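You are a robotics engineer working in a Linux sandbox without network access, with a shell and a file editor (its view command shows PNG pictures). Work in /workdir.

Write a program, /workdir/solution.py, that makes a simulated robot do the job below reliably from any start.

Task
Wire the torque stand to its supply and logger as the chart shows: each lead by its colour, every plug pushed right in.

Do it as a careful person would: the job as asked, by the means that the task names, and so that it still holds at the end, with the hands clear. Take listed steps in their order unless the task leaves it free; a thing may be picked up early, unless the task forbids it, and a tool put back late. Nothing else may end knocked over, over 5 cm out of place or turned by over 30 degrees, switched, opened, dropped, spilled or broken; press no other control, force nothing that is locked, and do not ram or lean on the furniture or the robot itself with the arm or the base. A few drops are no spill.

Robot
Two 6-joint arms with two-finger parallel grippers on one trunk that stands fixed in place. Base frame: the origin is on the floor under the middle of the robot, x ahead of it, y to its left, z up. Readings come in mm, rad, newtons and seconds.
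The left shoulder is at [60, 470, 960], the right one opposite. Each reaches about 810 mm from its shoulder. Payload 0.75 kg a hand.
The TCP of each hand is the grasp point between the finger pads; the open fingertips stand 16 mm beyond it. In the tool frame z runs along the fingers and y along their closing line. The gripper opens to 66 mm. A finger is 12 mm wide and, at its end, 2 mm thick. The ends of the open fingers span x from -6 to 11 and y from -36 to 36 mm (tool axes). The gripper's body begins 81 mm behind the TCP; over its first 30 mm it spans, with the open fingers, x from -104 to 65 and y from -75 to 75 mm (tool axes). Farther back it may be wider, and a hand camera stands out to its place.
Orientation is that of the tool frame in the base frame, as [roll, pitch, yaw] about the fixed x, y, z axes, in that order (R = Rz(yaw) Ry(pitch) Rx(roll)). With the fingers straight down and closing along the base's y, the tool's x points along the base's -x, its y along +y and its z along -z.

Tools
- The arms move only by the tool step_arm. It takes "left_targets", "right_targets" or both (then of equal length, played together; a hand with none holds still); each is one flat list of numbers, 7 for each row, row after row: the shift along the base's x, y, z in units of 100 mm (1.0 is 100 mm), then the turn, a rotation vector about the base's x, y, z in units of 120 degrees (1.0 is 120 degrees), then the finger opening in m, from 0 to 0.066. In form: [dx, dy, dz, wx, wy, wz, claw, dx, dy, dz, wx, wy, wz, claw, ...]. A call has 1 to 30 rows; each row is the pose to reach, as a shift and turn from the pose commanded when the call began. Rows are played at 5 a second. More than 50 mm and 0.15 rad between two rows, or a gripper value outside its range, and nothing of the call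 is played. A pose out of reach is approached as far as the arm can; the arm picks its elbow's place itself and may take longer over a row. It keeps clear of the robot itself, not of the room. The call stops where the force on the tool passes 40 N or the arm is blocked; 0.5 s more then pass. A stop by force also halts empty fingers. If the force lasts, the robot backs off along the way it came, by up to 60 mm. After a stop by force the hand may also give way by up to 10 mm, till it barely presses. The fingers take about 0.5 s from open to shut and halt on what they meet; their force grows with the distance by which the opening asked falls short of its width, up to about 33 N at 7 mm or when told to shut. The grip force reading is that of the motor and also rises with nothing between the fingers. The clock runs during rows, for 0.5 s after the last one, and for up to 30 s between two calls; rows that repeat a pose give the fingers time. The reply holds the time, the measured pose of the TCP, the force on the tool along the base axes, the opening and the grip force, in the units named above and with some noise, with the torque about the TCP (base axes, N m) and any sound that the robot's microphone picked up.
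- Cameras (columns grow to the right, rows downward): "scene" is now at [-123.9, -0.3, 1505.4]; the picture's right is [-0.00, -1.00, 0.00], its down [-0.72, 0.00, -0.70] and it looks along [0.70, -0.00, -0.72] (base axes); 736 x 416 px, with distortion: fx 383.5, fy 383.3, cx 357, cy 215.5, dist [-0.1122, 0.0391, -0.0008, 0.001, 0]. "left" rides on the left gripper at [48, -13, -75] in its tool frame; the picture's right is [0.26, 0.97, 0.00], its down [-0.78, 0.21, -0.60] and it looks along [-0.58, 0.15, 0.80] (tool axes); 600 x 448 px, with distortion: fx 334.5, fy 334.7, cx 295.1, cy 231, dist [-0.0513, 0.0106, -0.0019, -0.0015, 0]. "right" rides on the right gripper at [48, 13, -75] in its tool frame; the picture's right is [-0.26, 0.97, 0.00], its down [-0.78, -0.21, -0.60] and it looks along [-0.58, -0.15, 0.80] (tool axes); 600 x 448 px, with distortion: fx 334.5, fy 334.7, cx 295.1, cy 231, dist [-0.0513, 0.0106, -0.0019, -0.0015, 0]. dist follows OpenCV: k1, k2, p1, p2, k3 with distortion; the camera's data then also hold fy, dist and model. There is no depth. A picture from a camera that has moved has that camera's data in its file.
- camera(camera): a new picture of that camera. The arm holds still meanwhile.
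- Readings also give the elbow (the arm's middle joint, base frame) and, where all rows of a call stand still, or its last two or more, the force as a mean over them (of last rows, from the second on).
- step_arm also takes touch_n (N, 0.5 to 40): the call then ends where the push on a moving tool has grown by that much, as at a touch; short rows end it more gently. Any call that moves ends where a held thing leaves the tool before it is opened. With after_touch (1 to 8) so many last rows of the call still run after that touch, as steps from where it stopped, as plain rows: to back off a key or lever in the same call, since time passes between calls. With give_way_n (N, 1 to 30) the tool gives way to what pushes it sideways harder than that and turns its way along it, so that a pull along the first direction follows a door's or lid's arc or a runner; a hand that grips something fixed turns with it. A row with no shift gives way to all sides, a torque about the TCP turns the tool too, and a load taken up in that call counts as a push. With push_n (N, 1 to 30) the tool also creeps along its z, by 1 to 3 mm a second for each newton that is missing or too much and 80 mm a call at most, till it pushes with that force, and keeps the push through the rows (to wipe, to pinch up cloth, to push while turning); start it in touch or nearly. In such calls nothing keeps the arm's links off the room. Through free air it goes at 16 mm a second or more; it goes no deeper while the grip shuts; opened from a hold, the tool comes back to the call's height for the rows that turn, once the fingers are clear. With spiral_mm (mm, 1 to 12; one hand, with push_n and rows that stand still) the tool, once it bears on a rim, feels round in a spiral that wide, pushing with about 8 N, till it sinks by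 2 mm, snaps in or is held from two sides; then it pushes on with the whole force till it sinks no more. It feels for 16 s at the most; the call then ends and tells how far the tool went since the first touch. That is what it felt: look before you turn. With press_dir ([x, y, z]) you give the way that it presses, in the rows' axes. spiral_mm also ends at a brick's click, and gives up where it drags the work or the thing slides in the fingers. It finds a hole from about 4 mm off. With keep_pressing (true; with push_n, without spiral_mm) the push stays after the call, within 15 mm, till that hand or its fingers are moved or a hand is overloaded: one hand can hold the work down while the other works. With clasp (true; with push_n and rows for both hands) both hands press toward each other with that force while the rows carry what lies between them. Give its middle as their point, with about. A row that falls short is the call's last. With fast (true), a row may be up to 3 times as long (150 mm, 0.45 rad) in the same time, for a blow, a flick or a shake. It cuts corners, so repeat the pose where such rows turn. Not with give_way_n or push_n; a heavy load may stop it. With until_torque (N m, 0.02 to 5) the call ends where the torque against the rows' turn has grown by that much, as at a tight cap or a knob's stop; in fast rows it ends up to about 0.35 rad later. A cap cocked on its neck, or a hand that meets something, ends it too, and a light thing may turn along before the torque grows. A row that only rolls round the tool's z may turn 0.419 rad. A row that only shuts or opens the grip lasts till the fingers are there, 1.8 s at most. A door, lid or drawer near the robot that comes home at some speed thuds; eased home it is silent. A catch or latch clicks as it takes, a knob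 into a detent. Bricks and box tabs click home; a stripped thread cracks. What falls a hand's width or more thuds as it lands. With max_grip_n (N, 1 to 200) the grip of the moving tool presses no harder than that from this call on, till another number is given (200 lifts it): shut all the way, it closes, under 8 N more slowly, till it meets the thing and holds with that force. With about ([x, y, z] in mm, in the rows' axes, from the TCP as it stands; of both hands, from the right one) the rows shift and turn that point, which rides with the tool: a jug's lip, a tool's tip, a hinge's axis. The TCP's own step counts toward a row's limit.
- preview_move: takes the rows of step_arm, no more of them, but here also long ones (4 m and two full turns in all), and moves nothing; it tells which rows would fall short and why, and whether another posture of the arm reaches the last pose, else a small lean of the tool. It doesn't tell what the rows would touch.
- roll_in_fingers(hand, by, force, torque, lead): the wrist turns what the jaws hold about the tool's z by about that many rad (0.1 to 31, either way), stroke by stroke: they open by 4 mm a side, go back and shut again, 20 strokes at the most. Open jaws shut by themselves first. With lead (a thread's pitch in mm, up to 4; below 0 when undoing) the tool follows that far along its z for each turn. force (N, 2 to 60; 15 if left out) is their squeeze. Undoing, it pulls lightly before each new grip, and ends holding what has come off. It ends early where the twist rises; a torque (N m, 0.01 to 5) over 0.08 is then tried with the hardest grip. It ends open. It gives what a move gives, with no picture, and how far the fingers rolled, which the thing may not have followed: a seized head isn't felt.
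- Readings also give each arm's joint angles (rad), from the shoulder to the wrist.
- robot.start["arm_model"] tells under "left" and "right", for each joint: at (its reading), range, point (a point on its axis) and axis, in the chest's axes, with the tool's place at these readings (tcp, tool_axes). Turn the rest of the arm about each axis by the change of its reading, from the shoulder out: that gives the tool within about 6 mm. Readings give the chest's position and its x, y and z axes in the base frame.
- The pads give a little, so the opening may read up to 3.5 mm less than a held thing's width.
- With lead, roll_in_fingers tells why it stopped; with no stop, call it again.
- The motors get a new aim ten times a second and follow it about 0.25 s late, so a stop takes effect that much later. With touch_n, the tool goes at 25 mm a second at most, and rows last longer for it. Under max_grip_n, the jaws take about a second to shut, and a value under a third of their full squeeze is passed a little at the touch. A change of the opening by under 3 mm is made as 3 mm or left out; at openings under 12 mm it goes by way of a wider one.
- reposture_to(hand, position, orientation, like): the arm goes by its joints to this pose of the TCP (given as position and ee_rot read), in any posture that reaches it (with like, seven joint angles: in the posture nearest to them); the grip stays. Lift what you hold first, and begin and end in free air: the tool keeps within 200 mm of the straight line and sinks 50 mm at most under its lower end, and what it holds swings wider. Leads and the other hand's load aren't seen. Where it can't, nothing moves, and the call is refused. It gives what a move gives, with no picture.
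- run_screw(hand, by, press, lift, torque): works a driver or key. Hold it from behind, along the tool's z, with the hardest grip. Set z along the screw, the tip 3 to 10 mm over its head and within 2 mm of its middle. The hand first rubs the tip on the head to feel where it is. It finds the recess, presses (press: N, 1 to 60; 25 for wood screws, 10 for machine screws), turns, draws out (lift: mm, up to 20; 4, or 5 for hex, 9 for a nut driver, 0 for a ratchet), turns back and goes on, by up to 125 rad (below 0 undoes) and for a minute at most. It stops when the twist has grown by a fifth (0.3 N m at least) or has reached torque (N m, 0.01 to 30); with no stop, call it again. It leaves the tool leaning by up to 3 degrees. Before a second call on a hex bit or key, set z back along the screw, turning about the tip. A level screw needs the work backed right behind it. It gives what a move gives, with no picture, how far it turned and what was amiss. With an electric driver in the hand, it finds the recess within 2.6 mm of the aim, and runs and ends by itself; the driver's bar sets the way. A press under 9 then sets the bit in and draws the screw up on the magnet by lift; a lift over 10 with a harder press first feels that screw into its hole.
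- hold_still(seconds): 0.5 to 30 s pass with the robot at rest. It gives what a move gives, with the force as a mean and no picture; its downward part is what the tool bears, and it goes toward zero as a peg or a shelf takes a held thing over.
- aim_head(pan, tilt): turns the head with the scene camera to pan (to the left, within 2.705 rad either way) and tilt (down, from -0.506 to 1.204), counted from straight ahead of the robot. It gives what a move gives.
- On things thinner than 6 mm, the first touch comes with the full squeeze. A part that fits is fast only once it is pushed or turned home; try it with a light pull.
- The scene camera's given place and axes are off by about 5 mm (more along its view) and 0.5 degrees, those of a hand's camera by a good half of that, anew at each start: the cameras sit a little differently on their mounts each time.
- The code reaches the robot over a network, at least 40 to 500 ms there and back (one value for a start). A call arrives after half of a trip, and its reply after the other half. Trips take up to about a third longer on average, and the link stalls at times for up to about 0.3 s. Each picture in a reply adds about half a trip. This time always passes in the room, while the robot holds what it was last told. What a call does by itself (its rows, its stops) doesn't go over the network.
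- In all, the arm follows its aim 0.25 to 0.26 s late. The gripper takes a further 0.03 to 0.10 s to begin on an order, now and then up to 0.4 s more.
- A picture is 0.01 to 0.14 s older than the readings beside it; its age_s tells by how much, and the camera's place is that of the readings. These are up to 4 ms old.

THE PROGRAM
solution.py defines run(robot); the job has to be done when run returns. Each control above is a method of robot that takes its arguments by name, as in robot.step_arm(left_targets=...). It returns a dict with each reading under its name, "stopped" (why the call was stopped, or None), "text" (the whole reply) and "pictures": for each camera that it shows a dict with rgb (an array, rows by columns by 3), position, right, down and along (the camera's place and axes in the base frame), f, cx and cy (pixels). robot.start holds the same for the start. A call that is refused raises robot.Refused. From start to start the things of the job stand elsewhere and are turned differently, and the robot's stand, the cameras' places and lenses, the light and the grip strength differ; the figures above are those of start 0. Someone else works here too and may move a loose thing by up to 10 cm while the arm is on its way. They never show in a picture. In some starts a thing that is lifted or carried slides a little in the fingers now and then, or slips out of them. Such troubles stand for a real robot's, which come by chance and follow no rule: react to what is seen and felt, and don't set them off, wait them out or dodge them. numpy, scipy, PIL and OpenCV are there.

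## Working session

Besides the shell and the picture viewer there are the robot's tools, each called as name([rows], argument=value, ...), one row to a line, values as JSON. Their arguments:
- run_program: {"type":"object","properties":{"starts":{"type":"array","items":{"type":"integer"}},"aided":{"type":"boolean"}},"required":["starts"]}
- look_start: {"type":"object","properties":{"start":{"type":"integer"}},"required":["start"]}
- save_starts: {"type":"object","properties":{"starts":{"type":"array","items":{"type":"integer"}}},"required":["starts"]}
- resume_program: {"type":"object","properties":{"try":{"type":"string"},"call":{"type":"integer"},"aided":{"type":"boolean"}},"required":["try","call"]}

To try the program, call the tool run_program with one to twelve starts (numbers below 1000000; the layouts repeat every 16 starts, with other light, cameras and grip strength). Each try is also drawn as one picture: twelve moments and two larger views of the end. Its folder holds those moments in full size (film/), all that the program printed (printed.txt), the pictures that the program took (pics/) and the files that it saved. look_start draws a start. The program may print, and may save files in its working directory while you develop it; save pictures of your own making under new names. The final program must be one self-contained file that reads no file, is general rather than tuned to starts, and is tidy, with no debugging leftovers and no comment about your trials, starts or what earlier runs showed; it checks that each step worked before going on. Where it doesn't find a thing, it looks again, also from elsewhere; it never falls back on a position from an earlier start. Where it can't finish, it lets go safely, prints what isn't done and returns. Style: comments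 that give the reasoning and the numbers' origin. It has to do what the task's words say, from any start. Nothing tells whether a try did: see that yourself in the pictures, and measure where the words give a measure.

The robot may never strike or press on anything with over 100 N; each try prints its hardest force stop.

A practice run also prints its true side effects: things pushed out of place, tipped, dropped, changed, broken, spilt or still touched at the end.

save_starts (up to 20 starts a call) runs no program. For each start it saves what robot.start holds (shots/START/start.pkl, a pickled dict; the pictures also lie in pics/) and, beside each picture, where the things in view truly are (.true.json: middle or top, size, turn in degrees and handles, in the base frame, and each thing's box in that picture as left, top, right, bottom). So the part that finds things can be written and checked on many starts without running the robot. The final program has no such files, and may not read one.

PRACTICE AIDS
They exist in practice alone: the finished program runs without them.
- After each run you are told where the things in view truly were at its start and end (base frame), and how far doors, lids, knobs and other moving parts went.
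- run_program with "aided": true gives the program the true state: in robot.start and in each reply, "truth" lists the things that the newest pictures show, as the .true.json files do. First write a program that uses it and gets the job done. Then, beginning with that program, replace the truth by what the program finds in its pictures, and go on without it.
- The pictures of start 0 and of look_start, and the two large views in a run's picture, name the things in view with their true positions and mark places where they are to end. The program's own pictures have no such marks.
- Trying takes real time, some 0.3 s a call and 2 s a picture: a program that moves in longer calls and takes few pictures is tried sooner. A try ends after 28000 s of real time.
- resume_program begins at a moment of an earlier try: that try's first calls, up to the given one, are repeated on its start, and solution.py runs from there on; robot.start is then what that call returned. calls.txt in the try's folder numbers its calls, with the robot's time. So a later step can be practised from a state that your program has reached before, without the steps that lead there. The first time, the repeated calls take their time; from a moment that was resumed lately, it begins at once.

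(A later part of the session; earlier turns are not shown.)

```bash
cd /workdir; cat src/90_job*
```

```text
# ---------------------------------------------------------------- the job

CORD_REACH = {colour: 520.0 if colour == "black" else 380.0 for colour in CHART}     # the cords' lengths less 60 mm
HEAD_POSES = ((0.0, 0.85), (0.25, 1.0), (-0.25, 1.0), (0.0, 0.7))                     # pan and tilt
ORDER = ("black", "blue", "yellow", "red", "white")     # from the middle outward: each cord lies on the earlier ones
PATIENCE = 8                # steps in a row on one lead; two or three are usual
MOST_STEPS = 60


class LoosePlug:
    """A plug that the head sees, with what the hands have learnt of it while it lay there."""

    def __init__(self, colour, seen):
        self.colour, self.seen, self.pose = colour, seen, seen
        self.doubt = 0.0            # that it is a plug at all
        self.setbacks = 0


class Job:
    def __init__(self, robot):
        self.robot = robot
        self.arms = [Arm(robot, hand) for hand in ("left", "right")]
        self.room = None
        self.head_error = Pose()
        self.known = []                             # every LoosePlug so far
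        self.steps = Counter()                      # spent on wiring each lead
        self.layings = Counter()                    # spent on laying it in each lane
        self.fetches = Counter()                    # spent on getting at its plugs
        self.snapped = set()                        # the sockets that were heard to take their plug
        self.done = set()                           # those of them whose plug was right in at the last look
        self.reviews = Counter()                    # spent on a socket that was in doubt
        self.pinched = {colour: [] for colour in CHART}         # where each cord was taken so far

    def head_view(self, pan, tilt):
        self.robot.aim_head(pan=pan, tilt=tilt)
        view = View(self.robot.camera(camera="scene")["pictures"]["scene"])
        view.pose = view.pose @ self.head_error
        return view

    def prepare(self):
        """Find the boxes, and calibrate the arms and then the head on them."""
        for arm in self.arms:
            arm.move([arm.parking], learn=False)
            arm.settle_command()
        for pan, tilt in HEAD_POSES:
            view = self.head_view(pan, tilt)
            row = find_row(view)
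            if row is not None:
                break
        else:
            raise Trouble("the boxes were not found")
        calibration = Calibration(self.arms, row)
        self.room = calibration.room
        for arm in self.arms:
            good = calibrate(arm, calibration)
            self.park([arm])
            note(arm.hand, 'views', good, max(m.std() for m in calibration.misfits(calibration.values)))  #DEV
            if good < 5:
                raise Trouble(f"the {arm.hand} camera did not make out the panels")
        self.head_error = view.pose.inverse() @ self.room.row @ row.inverse() @ view.pose

    # ---- what there is to do

    def open_sockets(self, colour):
        return [name for name in CHART[colour] if name not in self.room.filled]

    def anchors(self, colour):
        """Where the cord leaves those of a lead's plugs that are in."""
        return [self.room.socket(name)(-PLUG_LENGTH * X) for name in CHART[colour] if name in self.room.filled]

    def loose_plugs(self, view, colour):
        """As many plugs of a colour as are still out, the likeliest of those that the head sees."""
        found = []
        for seen in plugs_from_head(view, colour, self.room):
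            same = [plug for plug in self.known
                    if plug.colour == colour and abs(wrap(plug.seen.yaw - seen.pose.yaw)) < 0.3
                    and norm(body_middle(plug.seen) - body_middle(seen.pose)) < 7]
            if not same:
                self.known.append(LoosePlug(colour, seen.pose))
            plug = (same or self.known)[-1]
            # The cord that hangs from a socket is nearer to the head, and can look as thick as a plug.
            hanging = any(norm(body_middle(seen.pose) - anchor) < 60 for anchor in self.anchors(colour))
            found.append((seen.score - plug.doubt - 0.3 * hanging, plug))
        found.sort(key=lambda pair: -pair[0])
        return [plug for trust, plug in found[:len(self.open_sockets(colour))] if trust > 0.5]

    def tasks(self, colour, plugs):
        """Which plug goes where. Seen from behind, the left plug takes the left socket, or the cord would loop."""
        sockets = sorted(self.open_sockets(colour), key=lambda name: self.room.socket(name).p[1])
        if len(plugs) < 2:
            return list(product(plugs, sockets))
        left = plugs[0].pose.R[:, 1] + plugs[1].pose.R[:, 1]
        return list(zip(sorted(plugs, key=lambda plug: plug.pose.p @ left), sockets))

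    def plugging_grasps(self, arm, colour, name):
        fitting = {grasp.tilt: roll_to_plug(arm, grasp.load, colour, name, self.room) is not None
                   for grasp in PLUGGING_GRASPS if not grasp.roll and not grasp.skew}
        return [grasp for grasp in PLUGGING_GRASPS if fitting[grasp.tilt]]

    def way(self, plug, name):
        """The cost and the arm of the best way to get on with a plug, or None. If need be, it is shifted first."""
        for shifting in (False, True):
            ways = []
            for arm in self.arms:
                grasps = SHIFTING_GRASPS if shifting else self.plugging_grasps(arm, plug.colour, name)
                grasp = best_grasp(arm, plug.pose, grasps, self.room)
                if grasp:
                    reach = norm(self.room.socket(name).p - arm.chain.points[1])
                    ways.append((shifting + grasp.cost + reach / 1000, arm))
            if ways:
                return min(ways, key=lambda way: way[0])
        return None

    def options(self, colour, view):
        """All that could be done next for a lead, each as its cost and a function that does it."""
        plugs = self.loose_plugs(view, colour)
        for plug, name in self.tasks(colour, plugs):
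            way = self.way(plug, name)
            front = -self.room.row.inverse()(body_middle(plug.pose))[0]
            note(' ', colour, self.room.row.inverse()(body_middle(plug.pose))[:2], '%.0f' % np.degrees(plug.pose.yaw), name, way and '%.2f %s' % (way[0], way[1].hand), plug.setbacks)  #DEV
            if way:
                # A plug at the bench's edge could be swept off. Else the socket far from the lane goes first,
                # or the cord would come down on its own second plug.
                urgency = 1.5 * ramp(front, BENCH_FRONT - 30, BENCH_FRONT - 10) + 0.8 * name.startswith("STAND")
                yield 0.3 * way[0] + 0.6 * plug.setbacks ** 2 - urgency, partial(self.handle, way[1], plug, name, view)
            if not way or plug.setbacks > 1:
                yield 4.5, partial(self.fetch, colour, view, plug, plugs)
        if len(plugs) < len(self.open_sockets(colour)):
            yield 5.0, partial(self.fetch, colour, view, None, plugs)

    def lane(self, colour):
        """A lead waits in the rear lane until the front one is free. Wired from there, it would drag round a box."""
        earlier = [other for other in ORDER[:ORDER.index(colour)] if SIDES.get(other) == SIDES[colour]]
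        return REAR_LANE if any(map(self.open_sockets, earlier)) else FRONT_LANE

    def needs_laying(self, colour, view):
        lane = self.lane(colour)
        if self.steps[colour] or self.layings[colour, lane] >= 5:
            return False
        places = [self.room.row.inverse()(plug.pose.p) for plug in self.loose_plugs(view, colour)]
        astray = [y * SIDES[colour] < 270 or (lane == FRONT_LANE and x > -45) for x, y, _ in places]
        return not self.layings[colour, lane] or not places or any(astray)

    def next_step(self, view):
        first = min(filter(self.open_sockets, ORDER), key=lambda colour: self.steps[colour] // PATIENCE)
        for colour, side in SIDES.items():
            if side == SIDES.get(first, side) and self.needs_laying(colour, view):
                return partial(self.clear_away, colour, view)
        self.steps[first] += 1
        return min(self.options(first, view), key=lambda option: option[0])[1]

    # ---- doing it

    def seen_cord(self, colour, view):
        """A lead's places and steps as the head sees them, and a price in mm on each place that was pinched before."""
        places, steps = cord_from_head(view, colour, self.room.row)
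        tried = sum(60.0 * (np.linalg.norm(places - place, axis=1) < 25) for place in self.pinched[colour])
        return places, steps, tried

    def nearest_first(self, place):
        return sorted(self.arms, key=lambda arm: norm(place - arm.chain.points[1]))

    def clear_away(self, colour, view):
        """Lay a lead in its lane. If there is no hold near its bend, first draw it toward the free strip's middle."""
        room, side, (x, y, yaw) = self.room, SIDES[colour], self.lane(colour)
        lane = room.row @ flat_pose(x, y * side, 0, yaw * side)
        self.layings[colour, self.lane(colour)] += 1
        places, steps, tried = self.seen_cord(colour, view)
        ends = [plug.pose.p for plug in self.loose_plugs(view, colour)] or [places[steps.getnnz(1).argmax()]]
        from_ends = along_cord(places, steps, *ends)
        from_bend = np.abs(from_ends - HALF_LEAD)
        bend = places[from_bend < from_bend.min() + 20].mean(0)
        heading = bend - places[from_ends >= 0].mean(0)
        lead = flat_pose(*bend[:2], room.bench, np.arctan2(heading[1], heading[0]))
        inward = room.row.R[:, 0] * np.sign(-BENCH_FRONT / 2 - room.row.inverse()(bend)[0])
        for i in np.argsort(from_bend + 0.7 * tried)[:np.sum(from_ends > 70):5]:
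            spot = spot_among(places, places[i], 14, room.row.R[:, 0], room.bench)
            route = laying_route(lead, lane) if from_bend[i] < 50 else drawing_route(inward * (30 + 0.6 * from_bend[i]))
            for arm in self.nearest_first(places[i]):
                # The head's picture may be some millimetres off.
                if all(cord_grip(arm, spot.shifted(-error * inward), route, room) for error in (5, 0)):
                    note('== lay', colour, arm.hand, room.row.inverse()(places[i]), from_ends[i], np.degrees(spot.yaw), np.degrees(lead.yaw), len(route))  #DEV
                    self.pinched[colour].append(places[i])
                    return move_cord(arm, colour, spot, route, room)
        raise Trouble(f"no hold on the {colour} cord")

    def resting_place(self, arm, colour, name, view):
        """The grip's pose for laying the held plug on bare mat, where it can be taken for its socket."""
        room, here = self.room, arm.grip() @ arm.load
        takers = [(other, self.plugging_grasps(other, colour, name)[:3]) for other in self.arms]
        spots = [room.row @ flat_pose(x, y, BODY_WIDTH / 2, yaw) @ Pose((GRIP_AT, 0, 0))
                 for x in (-75, -100, -125) for y in range(-350, 351, 25) for yaw in np.arange(-5, 7) * np.pi / 6]
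        around = np.c_[grid(np.arange(-36, 10, 4), np.arange(-20, 21, 4)), np.full(132, -4)]
        busy = clutter(view, np.array([spot(around) for spot in spots]))
        # The cord is stiff: drawn along it follows, but pushed back it shoves its loop about.
        costs = [15 * share + norm(spot.p - here.p) / 400 + abs(wrap(spot.yaw - here.yaw)) / 4
                 + max(0, (here.p - spot.p) @ here.R[:, 0]) / 100 + norm(spot.p - room.socket(name).p) / 600
                 for spot, share in zip(spots, busy)]
        for i in np.argsort(costs):
            if all(norm(spots[i].p - anchor) < CORD_REACH[colour] for anchor in self.anchors(colour)):
                grip = spots[i].shifted(Z) @ arm.load.inverse()
                # The cord may turn the plug a little once it is let go.
                if can_take(arm, grip, room) and any(
                        all(best_grasp(other, spots[i] @ flat_pose(0, 0, 0, by), grasps, room) for by in (-0.2, 0.2))
                        for other, grasps in takers):
                    note('rest at', room.row.inverse()(spots[i].p), np.degrees(spots[i].yaw), busy[i])  #DEV
                    return grip
        raise Trouble(f"no place to lay the {colour} plug")

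    def handle(self, arm, plug, name, bench_view):
        colour, room = plug.colour, self.room
        note('==', colour, arm.hand, name, room.row.inverse()(body_middle(plug.pose)), np.degrees(plug.pose.yaw))  #DEV
        plug.setbacks += 1
        view, grasp = inspect(arm, plug, self.plugging_grasps(arm, colour, name) + SHIFTING_GRASPS, room)
        pick(arm, colour, plug.pose, grasp, view, room)
        checkpoint(self, 'held')  #DEV
        self.deliver(arm, colour, name, bench_view)

    def deliver(self, arm, colour, name, bench_view):
        """Take the held plug to its socket, or else to a place from where that can be done."""
        room = self.room
        roll = roll_to_plug(arm, arm.load, colour, name, room)
        if roll is not None:
            try:
                Insertion(arm, colour, name, roll, room).run()
                room.filled[name] = colour
                let_go(arm)
                return self.check(arm, name)
            except Trouble as trouble:
                if not holds(arm):
                    room.filled[name] = colour          # it may have stayed in the socket; a review will tell
                    raise
                print(f"{trouble}; laying it down again")
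        put_down(arm, self.resting_place(arm, colour, name, bench_view), room)

    def check(self, arm, name):
        """Make sure by ear and eye that a plug is right in, and push it again if not. One that is gone is loose."""
        colour, room = self.room.filled[name], self.room
        self.done.discard(name)
        for pushes_left in (2, 1, 0):
            if "snap" in arm.sounds:
                self.snapped.add(name)
            arm.sounds = ""
            gap = seat_gap(arm.look(), colour, name, room)
            if gap is None:
                self.emptied(name)
                raise Trouble(f"the {colour} plug is not in {name}")
            # The gap of a seated plug reads up to 2 mm; that of one held up by the socket's catch, 3 mm or more.
            if name in self.snapped and gap < 2.3:
                return self.done.add(name)
            if pushes_left:
                press_from_behind(arm, colour, name, gap, name in self.snapped, room)
        raise Trouble(f"the {colour} plug doesn't go right into {name}")

    def emptied(self, name):
        del self.room.filled[name]
        self.snapped.discard(name)
        self.done.discard(name)

    def arm_over(self, name):
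        """Bring the nearest hand that can work a filled socket over its plug."""
        colour, load = self.room.filled[name], PLUGGING_GRASPS[0].load
        for arm in self.nearest_first(self.room.socket(name).p):
            roll = roll_to_plug(arm, load, colour, name, self.room)
            if roll is not None:
                self.park(other for other in self.arms if other is not arm)
                grip = pin_at(self.room.socket(name), PINS[colour][0], colour, roll) @ load.inverse()
                arm.claw = WIDE
                travel(arm, arm.joints_for(grip @ Pose((0, 0, -40))), self.room, 3)
                return arm
        raise Trouble(f"no hand gets at {name}")

    def review(self, name):
        """Go and check a plug once more, as work on its neighbours may have pulled at it."""
        self.check(self.arm_over(name), name)

    def haul_up(self, name, view):
        """Bring a lead's lost end onto the bench: pull out its other plug, lift the lead clear and plug in again."""
        colour, arm = self.room.filled[name], self.arm_over(name)
        note('== haul', colour, name)  #DEV
        self.done.discard(name)
        pull_out(arm, colour, name, self.room)
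        self.emptied(name)
        hoist(arm, CORD_REACH[colour] + 160, self.room)
        self.deliver(arm, colour, name, view)

    def fetch(self, colour, view, plug, seen):
        """Draw a plug that is hidden or hemmed in out into the open by its cord."""
        room = self.room
        if plug:
            plug.doubt += 0.15      # a true plug will be somewhere else afterward
        places, steps, tried = self.seen_cord(colour, view)
        ends = self.anchors(colour) + [other.pose.p for other in seen if other is not plug]
        from_other = along_cord(places, steps, ends[0] if ends else places[steps.getnnz(1).argmax()])
        lost = plug.pose.p if plug else places[from_other.argmax()]
        self.fetches[colour] += 1
        # A plug that hangs over the bench's edge would pull a drawn cord right back.
        if self.anchors(colour) and (room.row.inverse()(lost)[0] < 20 - BENCH_FRONT or self.fetches[colour] % 4 == 0):
            return self.haul_up(next(name for name in CHART[colour] if name in room.filled), view)
        from_lost = along_cord(places, steps, lost)
        if plug:
            # Where the lead's halves touch, the tracing cuts across. What lies right behind the plug is its own half.
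            behind = plug.pose.inverse()(places)
            own = np.abs(behind[:, 1]) < np.minimum(-0.2 * behind[:, 0], 20)
            from_other = np.where(own, np.maximum(from_other, CORD_REACH[colour] - from_lost), from_other)
        headings = np.array([turn(Z * yaw)[:, 0] for yaw in np.arange(12) * np.pi / 6])
        for i in np.argsort(from_lost + tried)[::6]:
            here, near = places[i], np.linalg.norm(places - places[i], axis=1) < 14
            # Near a plugged end the cord is in the air.
            in_air = any(norm(here - end) < 80 for end in self.anchors(colour))
            if in_air or from_lost[i] < (PLUG_LENGTH + 8 if plug else 10):
                continue
            direction = (from_lost[near] - from_lost[near].mean()) @ (places[near] - here)
            spot = cord_spot(here, -direction, room.bench)
            # Away from the lost end and toward the middle of the free strip, but no farther than a plugged end allows.
            goals = here + 85 * headings
            merit = -headings @ spot.R[:, 0] - ramp(np.abs(room.row.inverse()(goals)[:, 0] + 130), 30, 80) * 2
            merit -= sum(2 * (np.linalg.norm(goals - end, axis=1) > max(from_other[i], norm(here - end)))
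                         for end in self.anchors(colour))
            for k in np.argsort(-merit)[:np.sum(merit > 0.2)]:
                for arm in self.nearest_first(here):
                    if cord_grip(arm, spot, drawing_route(goals[k] - here), room):
                        note('== fetch', colour, arm.hand, room.row.inverse()(here), from_lost[i], room.row.inverse()(goals[k]))  #DEV
                        self.pinched[colour].append(here)
                        return move_cord(arm, colour, spot, drawing_route(goals[k] - here), room)
        raise Trouble(f"no hold on the {colour} cord")

    def park(self, arms):
        """Empty the hands and take them out of the way. What is still held is first lowered to the bench."""
        for arm in arms:
            for _ in range(3):
                try:
                    if arm.claw == SHUT and arm.width > 1.5:
                        arm.feel(arm.grip().shifted(Z * min(self.room.bench + 5 - arm.grip().p[2], 0)))
                    if arm.claw < WIDE:
                        let_go(arm)
                    if np.abs(arm.q - arm.parking).max() > 0.1:
                        park(arm, self.room)
                    break
                except (Trouble, self.robot.Refused) as trouble:
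                    print(f"{trouble}; trying again")
                    arm.load = None

    def attempt(self, step):
        try:
            step()
        except (Trouble, self.robot.Refused) as trouble:
            print(f"{trouble}; looking again")
            return False
        return True

    def work(self):
        failures = rounds = 0
        for _ in range(MOST_STEPS):
            checkpoint(self, 'loop')  #DEV
            doubtful = [name for name in self.room.filled if name not in self.done and self.reviews[name] < 3]
            if doubtful:
                self.reviews[doubtful[0]] += 1
                self.attempt(partial(self.review, doubtful[0]))
            elif len(self.room.filled) < len(SOCKETS):
                view = self.head_view(*HEAD_POSES[failures % len(HEAD_POSES)])
                failures = 0 if self.attempt(self.next_step(view)) else failures + 1
            else:
                rounds += 1
                if all([self.attempt(partial(self.review, name)) for name in SOCKETS]) or rounds == 3:
                    break
            self.park(self.arms)
        self.park(self.arms)


def run(robot):
    job = Job(robot)
    try:
        job.prepare()
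        job.work()
    except (Trouble, robot.Refused) as trouble:
        print(trouble)
    missing = [name for name in SOCKETS if name not in job.done]
    print("not wired: " + ", ".join(missing) if missing else "all five leads are wired")
```

```bash
cd /workdir; cat src/85_hand*
```

```text
# ---------------------------------------------------------------- taking and laying down a plug

HELD_WIDTH = 11.8           # what the opening reads on a plug's body, the pads giving a little


def holds(arm):
    return bool(arm.claw == SHUT and abs(arm.width - HELD_WIDTH) < 1.5)


def is_covered(view, colour, plug):
    """Whether another lead's cord lies on a plug's body."""
    spots = np.c_[grid(np.arange(-22, 0, 1.5), (-2.5, 0, 2.5)), np.full(45, 4.0)]
    rgb, mat = np.nan_to_num(view.sample(view.project(plug(spots)))), mat_brightness(view)
    foreign = likeness(rgb, colour, mat) < 0.3
    # Black has to be darker than the fingers' shade, and white lighter than the plug's sheen.
    levels = {"black": 0.5, "white": 1.4}
    return any(np.sum(foreign & (likeness(rgb, other, mat * levels.get(other, 1)) > 0.7)) >= 6 for other in CHART)


def landing(view, arm, colour, plug, grasp, room):
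    """How far along a plug from the grip the fingers can come down without meeting a cord.

    One picture doesn't tell how high a cord is, so all of the fingers' last 32 mm of way has to look free.
    """
    own = [plug(piece) for piece in plug_pieces(colour)] + fingers_in(view)
    swept = np.array(list(product((-5, 0, 5), (-14, -11, -8, -4, 0, 4, 8, 11, 14), np.arange(-32, 0, 5))))
    offsets = np.array([0, 6, -6, 12, -12, 18, -18, 24, -24, 30, -30])
    busy = clutter(view, np.array([grasp.on(plug @ Pose(offset * X))(swept) for offset in offsets]), own)
    note('landing', busy)  #DEV
    # Coming from the pin's side shoves a cord to the rear, where it does no harm.
    order = offsets[np.argsort(busy + 0.0006 * np.abs(offsets) + 0.02 * (offsets < 0))]
    return next((offset for offset in order if can_take(arm, grasp.on(plug @ Pose(offset * X)), room)), 0)


def sight_load(arm, colour):
    """Look how the plug sits in the fingers. Gives the picture."""
    if not holds(arm):
        raise Trouble(f"the {colour} plug is not between the fingers")
    view = arm.look()
    grip = arm.grip(view.q)
    before = grip @ arm.load
    # The outline tells distance and pitch weakly, so both stay as they were unless another pose fits clearly better.
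    # Of a black plug less than half shows against the black fingers, so that one has to have slid a good deal.
    fit = fit_plug(view, colour, before, [2.5, 1.5, 2.5, 0.03, 0.01, 0.02], held=True, keep_range=True)
    first = fit  #DEV
    moved = norm((body_middle(fit.pose) - body_middle(before)) @ grip.R[:, ::2])
    if moved > 2 or fit.share < (0.25 if colour == "black" else 0.55):
        slips = product((0, -4, 4, -8, 8), (0, 0.2, -0.2, 0.4, -0.4))
    else:
        slips = [] if colour == "black" else [(0, 0), (0, 0.15)]
    to_beat = fit.share + 0.12
    for slide, pitch in slips:
        guess = before @ Pose((slide - GRIP_AT, 0, 0), turn(Y * pitch)) @ Pose(GRIP_AT * X)
        other = fit_plug(view, colour, guess, [2.5, 1.5, 0.6, 0.1, 0.1, 0.02], held=True)
        if other.share > to_beat:
            fit, to_beat = other, other.share
    fit is first or note('slid?', first.share, fit.share)  #DEV
    d = before.inverse() @ fit.pose; note('load', d.p, np.degrees(turn_vector(d.R)), fit.share, 'SLID' * (fit is not first and (norm(d.p) > 3 or norm(turn_vector(d.R)) > .1 or colour == 'black')), arm.width)  #DEV
    if fit.share > 0.25:
        # Sideways, the middle between the fingers tells the pin's place as well as the picture does.
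        load = grip.inverse() @ fit.pose
        arm.load = load.shifted(-Y * load(PINS[colour][0] * X) / 2)
    return view


def hover_over(arm, grip, room):
    hover = grip @ Pose((0, 0, -HOVER))
    travel(arm, arm.joints_for(hover), room, 3, 40 if norm(hover.p - arm.grip().p) < 50 else 60)
    return arm.look()


def inspect(arm, plug, grasps, room):
    """Hover over a loose plug and correct its pose. Gives the picture and the best of the grasps."""
    arm.claw = WIDE
    for count in range(3):
        grasp = best_grasp(arm, plug.pose, grasps, room)
        if grasp is None:
            raise Trouble(f"the {arm.hand} hand can't get at the {plug.colour} plug")
        view = hover_over(arm, grasp.on(plug.pose), room)
        found = plug_from_hand(view, plug.colour, body_middle(plug.pose), 30, room.bench)
        if found is None:
            plug.doubt += 0.3 * (count == 0)
            raise Trouble(f"no {plug.colour} plug where one was seen")
        change, plug.pose = plug.pose.inverse() @ found, found
        note('hover', change.p, np.degrees(change.yaw), tuple(grasp))  #DEV
        if norm(change.p) < 15 and abs(change.yaw) < 0.25 and can_take(arm, grasp.on(found), room):
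            return view, grasp
    raise Trouble(f"the {plug.colour} plug doesn't keep its place")


def pick(arm, colour, plug, grasp, view, room):
    """Take up the plug that the hand hovers over."""
    offset = landing(view, arm, colour, plug, grasp, room)
    arm.slide(grasp.on(plug @ Pose(offset * X)) @ Pose((0, 0, -24)))
    view = arm.look()
    fit = fit_lying(view, colour, plug, 2)
    note('near', fit.pose.p - plug.p, fit.share, 'z', body_middle(fit.pose)[2] - room.bench, 'offset', offset)  #DEV
    if fit.share < 0.15:
        raise Trouble(f"the {colour} plug has moved")
    plug = lying(fit.pose, view, room.bench)

    # Down beside the plug, and from a landing elsewhere along it, which shoves a crossing cord aside.
    opening = NARROW + 0.01 * abs(grasp.skew)
    arm.set_claw(opening)
    for spot in [plug @ Pose(offset * X), plug][:1 + bool(offset)]:
        if arm.feel(grasp.on(spot, opening * 1000).shifted(2 * Z)) > 5:
            raise Trouble(f"something is in the way beside the {colour} plug")
    arm.slide(grasp.on(plug, opening * 1000), learn=False)
    note('down', arm.grip().p - grasp.on(plug, opening * 1000).p, arm.force)  #DEV
    if abs(grasp.roll) > 0.2:
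        # A rolled hand can go deeper once its lower finger has come in.
        arm.set_claw(0.016)
        arm.slide(grasp.on(plug, 16), learn=False)
    shut_on(arm, colour, plug, grasp)
    down = arm.grip()
    arm.slide(down @ Pose((0, 0, -45)), learn=False)
    view = sight_load(arm, colour)
    if is_covered(view, colour, arm.grip(view.q) @ arm.load):
        # A cord that is plugged in springs back when it is let go, so the plug is set down to the side of it.
        outward = room.row.R[:, 1] * np.sign(room.row.inverse()(plug.p)[1])
        grips = [down.shifted(aside * outward - front * room.row.R[:, 0])
                 for aside, front in ((55, 10), (40, 40), (-45, 20))]
        arm.feel(next((grip for grip in grips if can_take(arm, grip, room)), down))
        let_go(arm)
        raise Trouble(f"a cord came up with the {colour} plug")


def shut_on(arm, colour, plug, grasp):
    arm.set_claw(SHUT)
    note('shut', arm.width)  #DEV
    if not holds(arm):
        raise Trouble(f"the fingers missed the {colour} plug or caught a cord with it")
    arm.load = Pose(arm.grip().inverse()(plug(-GRIP_AT * X)) * [1, 0, 1], grasp.load.R) @ Pose(GRIP_AT * X)


def let_go(arm):
    """Open, and draw the fingers back along themselves."""
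    arm.relax()
    arm.set_claw(WIDE)
    arm.load = None
    arm.slide(arm.grip() @ Pose((0, 0, -35)), learn=False)


def put_down(arm, grip, room):
    travel(arm, arm.joints_for(grip @ Pose((0, 0, -HOVER))), room, 3)
    arm.slide(grip @ Pose((0, 0, -22)))
    arm.feel(grip)
    let_go(arm)


# ---------------------------------------------------------------- moving a lead by its cord

# A loose lead gets caught under a cord that is plugged in across it. So the four short leads first go to lanes beyond
# the outermost sockets, each on the side of its own box. A lane is the place of the lead's bend in the stand's frame
# and the heading from its plugs to that bend, here for the left side. The front lane is 70 mm from the bench's edge;
# the rear one slants back beside the box as far as the arms reach.
FRONT_LANE, REAR_LANE = (-125, 575, np.pi / 2), (140, 610, 0.85)
SIDES = {"red": 1, "white": -1, "blue": 1, "yellow": -1}
HALF_LEAD = 258.0           # along a short lead from a plug's face to the bend in its middle


def laying_route(lead, lane):
    """Up until the lead hangs free, then down along the lane. Going farther out than down draws it straight."""
    return [lane @ Pose((-short, 0, up), turn(-Y * lean)) @ lead.inverse()
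            for short, up, lean in ((290, 300, 0), (275, 255, 0), (130, 140, 0.25), (10, 25, 0.45), (0, 8, 0.45))]


def drawing_route(pull):
    """Lifted a little on the way, a cord comes over the others and over the bench's edge."""
    return [Pose(part * pull + up * Z) for part, up in ((0.1, 35), (0.5, 50), (1.0, 8))]


def pinch(arm, colour, spot, route, room):
    """Take a cord where the grip of a plug at `spot` would be. Gives the grip's pose."""
    arm.claw = WIDE
    grip = cord_grip(arm, spot, route, room)
    spot = cord_from_hand(hover_over(arm, grip, room), colour, spot, room.bench)
    first = grip  #DEV
    grip = cord_grip(arm, spot, route, room, like=grip)
    if grip is None:
        raise Trouble(f"the {arm.hand} hand can't get at the {colour} cord")
    arm.claw = SLIT
    arm.slide(grip @ Pose((0, 0, -30)))
    if arm.feel(grip.shifted(2 * Z)) > 5:
        raise Trouble(f"something is in the way beside the {colour} cord")
    arm.slide(grip.shifted(-Z), learn=False)          # the fingertips just brush the mat
    arm.set_claw(SHUT)
    note('cord', arm.width, arm.grip().p - grip.p, arm.force, 'moved', grip.p - first.p, np.degrees(turn_vector(grip.R @ first.R.T)), 'z', grip.R[:, 2])  #DEV
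    if not (1.5 < arm.width < 4.5 or holds(arm)):          # its plug does as well
        raise Trouble(f"the fingers missed the {colour} cord or caught more than it")
    return grip


def move_cord(arm, colour, spot, route, room):
    """Take a cord along a route. One that is plugged in somewhere is moved slowly, and no farther once it is taut."""
    grip = pinch(arm, colour, spot, route, room)
    if colour in room.filled.values():
        for move in route:
            if arm.feel(move @ grip) > 8:
                break
    else:
        path = arm.line(grip @ Pose((0, 0, -30)))
        for move in route:
            path += arm.line(move @ grip, path[-1])
        arm.move(path)
    let_go(arm)


# ---------------------------------------------------------------- plugging in


def panel_shift(view, name, room, hidden=()):
    """How far the marks round a socket lie from where the calibration has them."""
    box = SOCKETS[name][0]
    local = room.boxes[box].inverse()
    known = panel_points(BOXES[box].marks)
    known = known[np.abs(known[:, 1] - local(room.socket(name).p)[1]) < 45]
    # A mark that the plug covers in part has a false middle.
    for piece in hidden:
        known = known[~inside(view.project(room.boxes[box](known)), view.project(piece), 12)]
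    marks = dark_marks(view)
    if not len(marks) or not len(known):
        return np.zeros(3)
    eye, rays = local(view.pose.p), view.rays(marks) @ local.R.T
    seen = eye - rays * (eye[0] / np.maximum(rays[:, :1], 1e-3))
    distance, index = cKDTree(seen).query(known)
    shifts = (seen[index] - known)[distance < 3]
    note('marks', *shifts[:, 1:])  #DEV
    return room.boxes[box].R @ np.median(shifts, 0) if len(shifts) else np.zeros(3)


class Insertion:
    """A held plug and its socket. Places are the pin tip's, in the socket's frame: depth, left and up."""

    def __init__(self, arm, colour, name, roll, room):
        self.arm, self.colour, self.name, self.roll, self.room = arm, colour, name, roll, room
        self.socket, self.pin = room.socket(name), PINS[colour][0]

    def grip(self, depth, left, up, rock=0 * X):
        hole = self.socket @ Pose((0, left, up), turn(rock))
        return pin_at(hole, depth, self.colour, self.roll) @ self.arm.load.inverse()

    @property
    def tip(self):
        return (self.socket.inverse() @ self.arm.grip() @ self.arm.load)(self.pin * X)

    def press(self, force, aside, rock=0 * X):
        done = self.arm.press(self.grip(self.tip[0], *aside, rock), self.socket.p, force * self.socket.R[:, 0])
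        note('press', force, self.tip, self.arm.force, self.arm.width, *[np.degrees(turn_vector((self.arm.grip() @ self.grip(0, 0, 0).inverse()).R))] * bool(rock.any()))  #DEV
        return done and self.arm.width > 3

    def touch(self, aside):
        """Set the pin lightly against the panel, with a run-up that gets all joints moving. Gives the depth."""
        for depth in (-13, -8.5, -4, 1.2):
            self.arm.slide(self.grip(depth, *aside), learn=depth < 0)
            note('step', depth, self.tip, self.arm.force)  #DEV
        for _ in range(4):
            before = self.tip[0]
            if not self.press(7, aside) or self.tip[0] < before + 0.5 or self.tip[0] > 3 > norm(aside):
                break
        return self.tip[0]

    def back_off(self, depth):
        self.arm.relax()
        self.arm.slide(self.arm.grip().shifted((depth - self.tip[0]) * self.socket.R[:, 0]), learn=False)

    def line_up(self):
        """Look at plug and socket together, and feel the panel beside the socket."""
        arm, beside = self.arm, (-6.0 * self.arm.side, 0.0)
        arm.slide(self.grip(-18, *beside))
        view = sight_load(arm, self.colour)
        hidden = [(arm.grip(view.q) @ arm.load)(piece) for piece in plug_pieces(self.colour)[:3]]
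        self.socket = self.room.socket(self.name).shifted(panel_shift(view, self.name, self.room, hidden))
        # The camera tells the ray to the pin well, but not how far along it the pin is; the touch does.
        error = self.touch(beside) - 0.2
        note('RANGE', error)  #DEV
        ray = arm.load(self.pin * X) - (arm.tips.inverse() @ arm.mount).p
        arm.load = arm.load.shifted(-ray * error / (ray @ arm.load.R[:, 0]))

    def push_home(self, aside, snapped=False):
        """Push harder step by step, and once more after the socket's snap. Tells whether the pin has gone in."""
        self.arm.sounds, force, jams = "", 8, 0
        for _ in range(18):
            before = self.tip[0]
            home = "snap" in self.arm.sounds or (snapped and before > self.pin - 1.2)       # a socket snaps only once
            # A socket takes up to 25 N and the joints' friction some more, but the robot backs off at a reading of 40.
            force = min(force + 3 * (norm(self.arm.force) < 27 + min(jams, 4)), 26 if home else 35)
            # A pin that is a few degrees askew jams at the socket's catch, so it is then rocked round.
            rock = 0.0 if home or not jams else 0.08 if holds(self.arm) else 0.05           # about 2 mm at the fingers
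            went_on = self.press(force, aside, rock * turn(X * (jams - 1) * np.pi / 2) @ Y)
            depth, off = self.tip[0], norm(self.tip[1:] - aside)
            jams += force >= 23 and depth < before + 0.8
            # On the rim, or once the plug turns or slides in the fingers, more force would gain nothing.
            if home or not went_on or off > 3.5 or depth > self.pin + 1.5 or (force >= 14 and depth < 1.6):
                break
        return "snap" in self.arm.sounds or (depth > self.pin / 2 and off < 3.5)

    def run(self):
        travel(self.arm, self.arm.joints_for(self.grip(-STAND_OFF, 0, 0)), self.room, 3)
        for _ in range(2):
            sight_load(self.arm, self.colour)
            self.line_up()
            # Where the hole may be. Its height is the less sure, and a miss rules out a millimetre round it.
            places = grid(np.arange(-2, 2.1, 0.25), np.arange(-4, 4.1, 0.25))
            chance = 1 / (1 + (places[:, 0] / 0.7) ** 2 + (places[:, 1] / 1.3) ** 2) ** 2
            covered = np.linalg.norm(places[:, None] - places, axis=2) < 1.0
            for _ in range(5):
                self.back_off(-16)
                aside = places[(covered @ chance).argmax()]
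                depth, tried = self.touch(aside), self.tip[1:]
                if depth > 0.5 and self.push_home(tried if depth > 1.5 else aside):
                    return
                note('MISS', aside, tried)  #DEV
                chance *= 0.05 + ramp(np.linalg.norm(places - tried, axis=1), 0.8, 1.6)
                if self.tip[0] > 3 or not holds(self.arm):
                    break
            self.back_off(-32)
        raise Trouble(f"the {self.colour} plug doesn't go into {self.name}")


def take_in_socket(arm, colour, name, gap, load, room):
    """Shut the fingers on a plug that is in a socket, so that it has the pose `load` between them."""
    roll = roll_to_plug(arm, load, colour, name, room) or 0.0
    plug = pin_at(room.socket(name), PINS[colour][0] - gap, colour, roll)
    grip = plug @ load.inverse()
    arm.slide(grip @ Pose((0, 0, -22)))
    if arm.feel(grip) > 5:
        raise Trouble(f"something is in the way beside the plug in {name}")
    arm.set_claw(SHUT)
    note('behind', arm.width)  #DEV
    arm.load = arm.grip().inverse() @ plug
    return Insertion(arm, colour, name, roll, room)


def press_from_behind(arm, colour, name, gap, snapped, room):
    """Push on a plug that stands off its panel. On the cone the fingers bear on the body's back and can't slide."""
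    # 8 mm of finger and 2 to spare behind the body, and 5 mm deeper than on the bench, or they would ride up over it.
    load = PLUGGING_GRASPS[0].load @ Pose((BODY_LENGTH + 10 - GRIP_AT) * X)
    insertion = take_in_socket(arm, colour, name, gap, load.shifted(-5 * Z), room)
    if arm.width > 3:
        insertion.push_home((0, 0), snapped)
    let_go(arm)


def pull_out(arm, colour, name, room):
    insertion = take_in_socket(arm, colour, name, 0.0, PLUGGING_GRASPS[0].load, room)
    for force in (12, 17, 22, 27, 31) * holds(arm):
        insertion.press(-force, insertion.tip[1:])
        if insertion.tip[0] < 2:
            insertion.back_off(-STAND_OFF)
            if holds(arm):
                return
            break
    let_go(arm)
    raise Trouble(f"the {colour} plug doesn't come out of {name}")


def hoist(arm, height, room):
    """Raise the held plug over the front lane, where the arm reaches highest."""
    travel(arm, arm.joints_for(room.row @ Pose((-130, 400 * arm.side, 250), hand_axes(0.38))), room, 3)
    path = [arm.q]
    while arm.grip(path[-1]).p[2] < room.bench + height and (q := arm.joints_beside(path[-1], 15 * Z)) is not None:
        path.append(q)
    arm.move(path, rest=15)         # the lead stops swinging


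def seat_gap(view, colour, name, room):
    """The gap between the panel and the plug in a socket, as far as it shows; None if the socket is empty."""
    home = pin_at(room.socket(name), PINS[colour][0], colour, 0.0)
    home = home.shifted(panel_shift(view, name, room, [home(piece) for piece in plug_pieces(colour)[:2]]))
    guesses = [home @ Pose(-gap * X, turn(X * roll)) for gap in (0, 3, 6, 9) for roll in (0.0, 0.4)]
    spread = [2, 0.5, 0.5, 0.2, 0.04, 0.04]
    fit = max((fit_plug(view, colour, guess, spread, reaches=(5, 3, 2, 1.5)) for guess in guesses),
              key=lambda fit: fit.share)
    # The plug is level with its socket, which tells how far along the camera's ray it is.
    face, eye = home.inverse()([fit.pose.p, view.pose.p])
    gap = face[2] * eye[0] / eye[2] - face[0]
    note('seat', name, gap, fit.share)  #DEV
    if fit.share > 0.2:
        return max(gap, 0.0)
    hole = view.project(room.socket(name).p)
    return None if any(norm(mark - hole) < 4 for mark in dark_marks(view)) else 0.0
```

```bash
cd /workdir; ls runs/038_start105 runs/038_start105/pics 2>/dev/null | head -20; grep -v -E "step|press|marks|RANGE|landing" runs/038_start105/out.txt | cut -c1-170 | awk '/== lay white/{c++} c>=1' | grep -n "" | tail -150
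```

```text
runs/038_start105:
calls.txt
cks.pkl
film.png
log.pkl
out.txt
printed.txt
solution.py
20:[168] == black left LOGGER CH 1 [-91.   46.    6.5] 0.00
21:[170] hover [ 3.49 -1.46  0.  ] 4.74 (0.38, 0.0, 0.0, False)
22:[172] near [-0.24  0.1  -0.22] 0.77 z 6.30 offset 0
23:[175] down [-0.01 -0.36  0.4 ] [ 0.89 -0.86  1.85]
24:[176] shut 11.90
25:[178] load [-0.06 -0.04 -0.08] [ 0.09  0.1  -0.39] 0.49  11.90
26:[178] rest at [-62.  -75.    6.5] -0.35 0.00
27:[188]   black [-79. -72.] -24 LOGGER CH 1 0.82 right 0
28:[188] == black right LOGGER CH 1 [-79.  -72.    6.5] -24.00
29:[190] hover [ 4.17 -2.55  0.  ] -2.43 (0.38, 0.15, 0.0, False)
30:[192] near [-0.15 -0.19 -0.06] 0.61 z 6.46 offset 0
31:[195] down [-0.63  0.98  0.21] [-4.75 -7.76  4.64]
32:[196] shut 12.20
33:[198] load [ 0.01 -0.09  0.06] [ 0.18 -0.05  0.23] 0.47  12.20
34:[200] load [-0.04 -0.02  0.01] [ 0.05 -0.16 -0.12] 0.48  11.90
35:[202] load [0.01 0.06 0.01] [-0.34 -0.02  0.07] 0.54  11.90
36:[218] TEXT heard: snap
37:[223] seat LOGGER CH 1 0.48 0.88
38:[227]   blue [-149.  340.] -90 STAND BRAKE 0.57 left 0
39:[227]   blue [-111.  340.] -96 SUPPLY OUT 2 0.46 left 0
40:[227] == blue left STAND BRAKE [-149.   340.     6.5] -90.00
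41:[229] hover [ 5.14 -6.12  0.  ] -2.09 (0.38, 0.0, 0.0, False)
42:[231] near [ 0.31  0.08 -0.14] 0.98 z 6.56 offset 0
43:[234] down [2.89 0.19 1.27] [ 1.33 -0.21  2.2 ]
44:[235] shut 11.90
45:[237] load [ 0.03  0.1  -0.04] [-0.15  0.23  0.47] 0.86  11.90
46:[240] load [-0.09  0.03 -0.16] [-0.33  0.36 -0.54] 0.92  11.90
47:[242] load [-0.03  0.03 -0.07] [-0.13  0.16  0.02] 0.95  11.90
48:[261] TEXT heard: snap
49:[266] seat STAND BRAKE 0.71 0.96
50:[270]   blue [-79. 336.] 60 SUPPLY OUT 2 0.46 left 0
51:[270] == blue left SUPPLY OUT 2 [-79.  336.    6.5] 60.00
52:[272] hover [-6.94  0.41  0.  ] -1.85 (0.38, 0.0, 0.0, False)
53:[274] near [-0.3   0.05 -0.54] 0.98 z 6.29 offset 0
54:[277] down [ 2.15 -0.57 -0.06] [-1.03 -1.19  6.16]
55:[278] shut 11.90
56:[280] load [ 0.34 -0.25  0.25] [ 0.18  0.26 -0.35] 0.84  11.90
57:[282] load [-0.01 -0.1  -0.13] [0.07 0.2  0.14] 0.76  11.90
58:[284] load [ 0.01 -0.12 -0.11] [-0.14  0.27 -0.01] 0.86  11.90
59:[303] TEXT heard: snap
60:[308] seat SUPPLY OUT 2 0.70 0.94
61:[312]   yellow [-123. -356.] 96 LOGGER CH 2 0.54 right 0
62:[312]   yellow [-175. -364.] 96 STAND SPEED 0.66 right 0
63:[312] == yellow right STAND SPEED [-175.  -364.     6.5] 96.00
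64:[314] hover [-5.74 -4.25  0.  ] 2.46 (0.38, 0.0, 0.0, False)
65:[316] near [-0.53  0.04 -0.01] 1.00 z 6.56 offset 0
66:[319] down [ 1.1  -0.71  0.28] [-3.1  -1.61  1.85]
67:[320] shut 11.90
68:[322] load [ 0.34 -0.09  0.35] [-0.23  0.05 -0.3 ] 0.96  11.90
69:[325] load [ 0.04 -0.04  0.02] [-0.08  0.11  0.2 ] 0.93  11.90
70:[327] load [-0.08  0.   -0.14] [0.12 0.17 0.07] 0.95  11.90
71:[344] TEXT heard: snap
72:[349] seat STAND SPEED 0.78 0.96
73:[353]   yellow [ -75. -330.] -48 LOGGER CH 2 0.54 right 0
74:[353] == yellow right LOGGER CH 2 [ -75.  -330.     6.5] -48.00
75:[355] hover [5.4 1.7 0. ] -0.09 (0.38, 0.0, 0.0, False)
76:[357] near [-0.22  0.36 -0.23] 1.00 z 6.45 offset 0
77:[360] down [-0.35  1.07  1.29] [0.55 1.61 2.35]
78:[361] shut 11.90
79:[363] load [-0.1   0.03 -0.27] [-0.37  0.44 -0.03] 0.99  11.90
80:[365] load [ 0.02 -0.12 -0.03] [-0.17  0.14 -0.4 ] 0.91  11.90
81:[367] load [-0.06 -0.05 -0.14] [-0.24  0.25  0.13] 0.97  11.90
82:[387] TEXT heard: snap
83:[392] seat LOGGER CH 2 1.01 0.97
84:[396] == lay red left [143. 618.   2.] 252.03 -44.22 52.59 5
85:[402] cord 3.10 [ 2.14 -0.41  0.27] [-4.33 -1.79  1.57] moved [-8.08  2.58 -0.74] [5.83 6.19 3.14] z [ 0.1   0.11 -0.99]
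86:[411]   red [-155.  352.] -90 STAND MOTOR 0.54 left 0
87:[411]   red [-69. 354.] -90 SUPPLY OUT 1 0.55 left 0
88:[411] == red left STAND MOTOR [-155.   352.     6.5] -90.00
89:[413] hover [ 4.01 -5.77  0.  ] -0.31 (0.38, 0.0, 0.0, False)
90:[415] near [ 0.43  0.33 -0.27] 0.99 z 6.54 offset 0
91:[418] down [ 0.53 -0.36  0.14] [0.93 0.01 3.93]
92:[419] shut 11.90
93:[421] slid? 0.79 0.93
94:[421] load [ 0.35  0.15 -0.62] [2.24 2.54 0.3 ] 0.93  11.90
95:[424] load [-0.11  0.12 -0.14] [ 0.06  0.16 -0.19] 0.94  11.90
96:[426] load [-0.03  0.06 -0.03] [-0.06  0.02 -0.06] 0.94  11.90
97:[446] TEXT heard: snap
98:[451] seat STAND MOTOR 1.46 0.96
99:[455]   red [-45. 352.] 42 SUPPLY OUT 1 0.55 left 0
100:[455] == red left SUPPLY OUT 1 [-45.  352.    6.5] 42.00
101:[457] hover [-6.49  0.59  0.  ] -0.41 (0.48, 0.0, 0.0, False)
102:[459] near [ 0.23  0.05 -0.54] 0.98 z 6.16 offset 0
103:[462] down [0.95 0.71 0.47] [-3.12  0.87  2.17]
104:[463] shut 11.90
105:[465] load [ 0.67 -0.25  0.73] [-0.23  0.38 -0.45] 0.91  11.90
106:[467] load [ 0.02 -0.16 -0.12] [-0.18  0.27  0.09] 0.91  11.90
107:[469] load [-0.11 -0.01 -0.27] [-0.14  0.3   0.09] 0.91  11.90
108:[487] TEXT heard: snap
109:[492] seat SUPPLY OUT 1 0.48 0.93
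110:[496] == lay white right [ 143. -614.    2.] 245.87 31.80 -47.22 5
111:[502] cord 2.70 [-0.32  0.35  0.53] [-6.8   0.77  2.23] moved [-2.29 -7.48  0.  ] [  0.     0.   -40.79] z [ 0.  0. -1.]
112:[504] STOPPED stopped in row 1 (right hand): the held thing left the tool; the commanded pose is now the measured one
113:[504] PRINT the right arm was stopped: stopped in row 1 (right hand): the held thing left the tool; the commanded pose is now the measured one; looking again
114:[511]   white [-125. -298.] 132 LOGGER CH 3 0.51 right 0
115:[511]   white [-145. -316.] 144 STAND TORQUE 0.70 right 0
116:[511] == white right STAND TORQUE [-145.  -316.     6.5] 144.00
117:[513] hover [-3.52 -3.26  0.  ] 2.04 (0.38, 0.0, 0.0, False)
118:[515] near [ 0.21 -0.12  0.06] 0.96 z 6.70 offset 0
119:[518] down [-0.71  0.07 -0.77] [-3.65 -2.78  3.69]
120:[519] shut 11.90
121:[521] load [ 0.06 -0.08  0.02] [ 0.2   0.16 -0.15] 0.92  11.90
122:[524] load [ 0.02  0.   -0.02] [0.07 0.17 0.33] 0.90  11.90
123:[526] load [0.14 0.05 0.13] [-0.01  0.03 -0.01] 0.72  11.90
124:[547] TEXT heard: snap
125:[552] seat STAND TORQUE 1.47 0.33
126:[556]   white [-159.  -32.] -174 LOGGER CH 3 1.43 right 0
127:[556] == white right LOGGER CH 3 [-159.   -32.     6.5] -174.00
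128:[559] PRINT no white plug where one was seen; looking again
129:[564]   white [-123.  -30.] 12 LOGGER CH 3 0.51 right 0
130:[564] == white right LOGGER CH 3 [-123.   -30.     6.5] 12.00
131:[566] PRINT no white plug where one was seen; looking again
132:[570]   white [-137.  -34.] -168 LOGGER CH 3 1.85 right 0
133:[570] == white right LOGGER CH 3 [-137.   -34.     6.5] -168.00
134:[573] PRINT no white plug where one was seen; looking again
135:[578]   white [-143.  -30.] 0 LOGGER CH 3 0.51 right 0
136:[578] == white right LOGGER CH 3 [-143.   -30.     6.5] 0.00
137:[580] PRINT no white plug where one was seen; looking again
138:[584]   white [-117.  -30.] -168 LOGGER CH 3 1.71 right 0
139:[584] == white right LOGGER CH 3 [-117.   -30.     6.5] -168.00
140:[586] PRINT no white plug where one was seen; looking again
141:[590]   white [-179.  -38.] -6 LOGGER CH 3 0.51 right 0
142:[590] == white right LOGGER CH 3 [-179.   -38.     6.5] -6.00
143:[592] PRINT no white plug where one was seen; looking again
144:[596]   white [-87. -30.] -168 LOGGER CH 3 1.91 right 0
145:[596] == white right LOGGER CH 3 [-87.  -30.    6.5] -168.00
146:[598] hover [-6.47 -6.55  0.  ] -6.35 (0.58, 0.0, 0.0, True)
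147:[600] PRINT no white plug where one was seen; looking again
148:[604]   white [-153.  -32.] -6 LOGGER CH 3 0.75 right 0
149:[604] == white right LOGGER CH 3 [-153.   -32.     6.5] -6.00
150:[606] PRINT no white plug where one was seen; looking again
151:[610]   white [-135.  -32.] 0 LOGGER CH 3 0.51 right 0
152:[610] == white right LOGGER CH 3 [-135.   -32.     6.5] 0.00
153:[612] PRINT no white plug where one was seen; looking again
154:[616]   white [-81.84 -23.7 ] -174 LOGGER CH 3 1.95 right 1
155:[616] == white right LOGGER CH 3 [-81.84 -23.7    6.5 ] -174.35
156:[618] PRINT no white plug where one was seen; looking again
157:[623] == haul white STAND TORQUE
158:[626] behind 12.60
159:[629] TEXT heard: pop
160:[633] STOPPED stopped in row 18 (left hand): the held thing left the tool; the commanded pose is now the measured one
161:[633] TEXT heard: thud, thud, thud
162:[633] PRINT the left arm was stopped: stopped in row 18 (left hand): the held thing left the tool; the commanded pose is now the measured one; looking again
163:[640] == fetch white left [-205.  540.    2.] 24.00 [-162.95  613.87    2.  ]
164:[646] cord 0.00 [-0.66  0.6  -0.81] [-0.39  0.01 15.63] moved [-9.23 -3.04  0.75] [-8.59  0.18 -1.65] z [-0.01 -0.15 -0.99]
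165:[646] PRINT the fingers missed the white cord or caught more than it; looking again
166:[654] == fetch white left [-205.  600.    2.] 26.00 [-162.06  526.65    2.  ]
167:[660] cord 0.00 [ 0.33  1.19 -1.15] [-3.38 -1.42 11.9 ] moved [-8.72  0.07  0.  ] [ 0.    0.   -1.14] z [ 0.  0. -1.]
168:[660] PRINT the fingers missed the white cord or caught more than it; looking again
169:[660] real 2299.38 cpu 107.96
```

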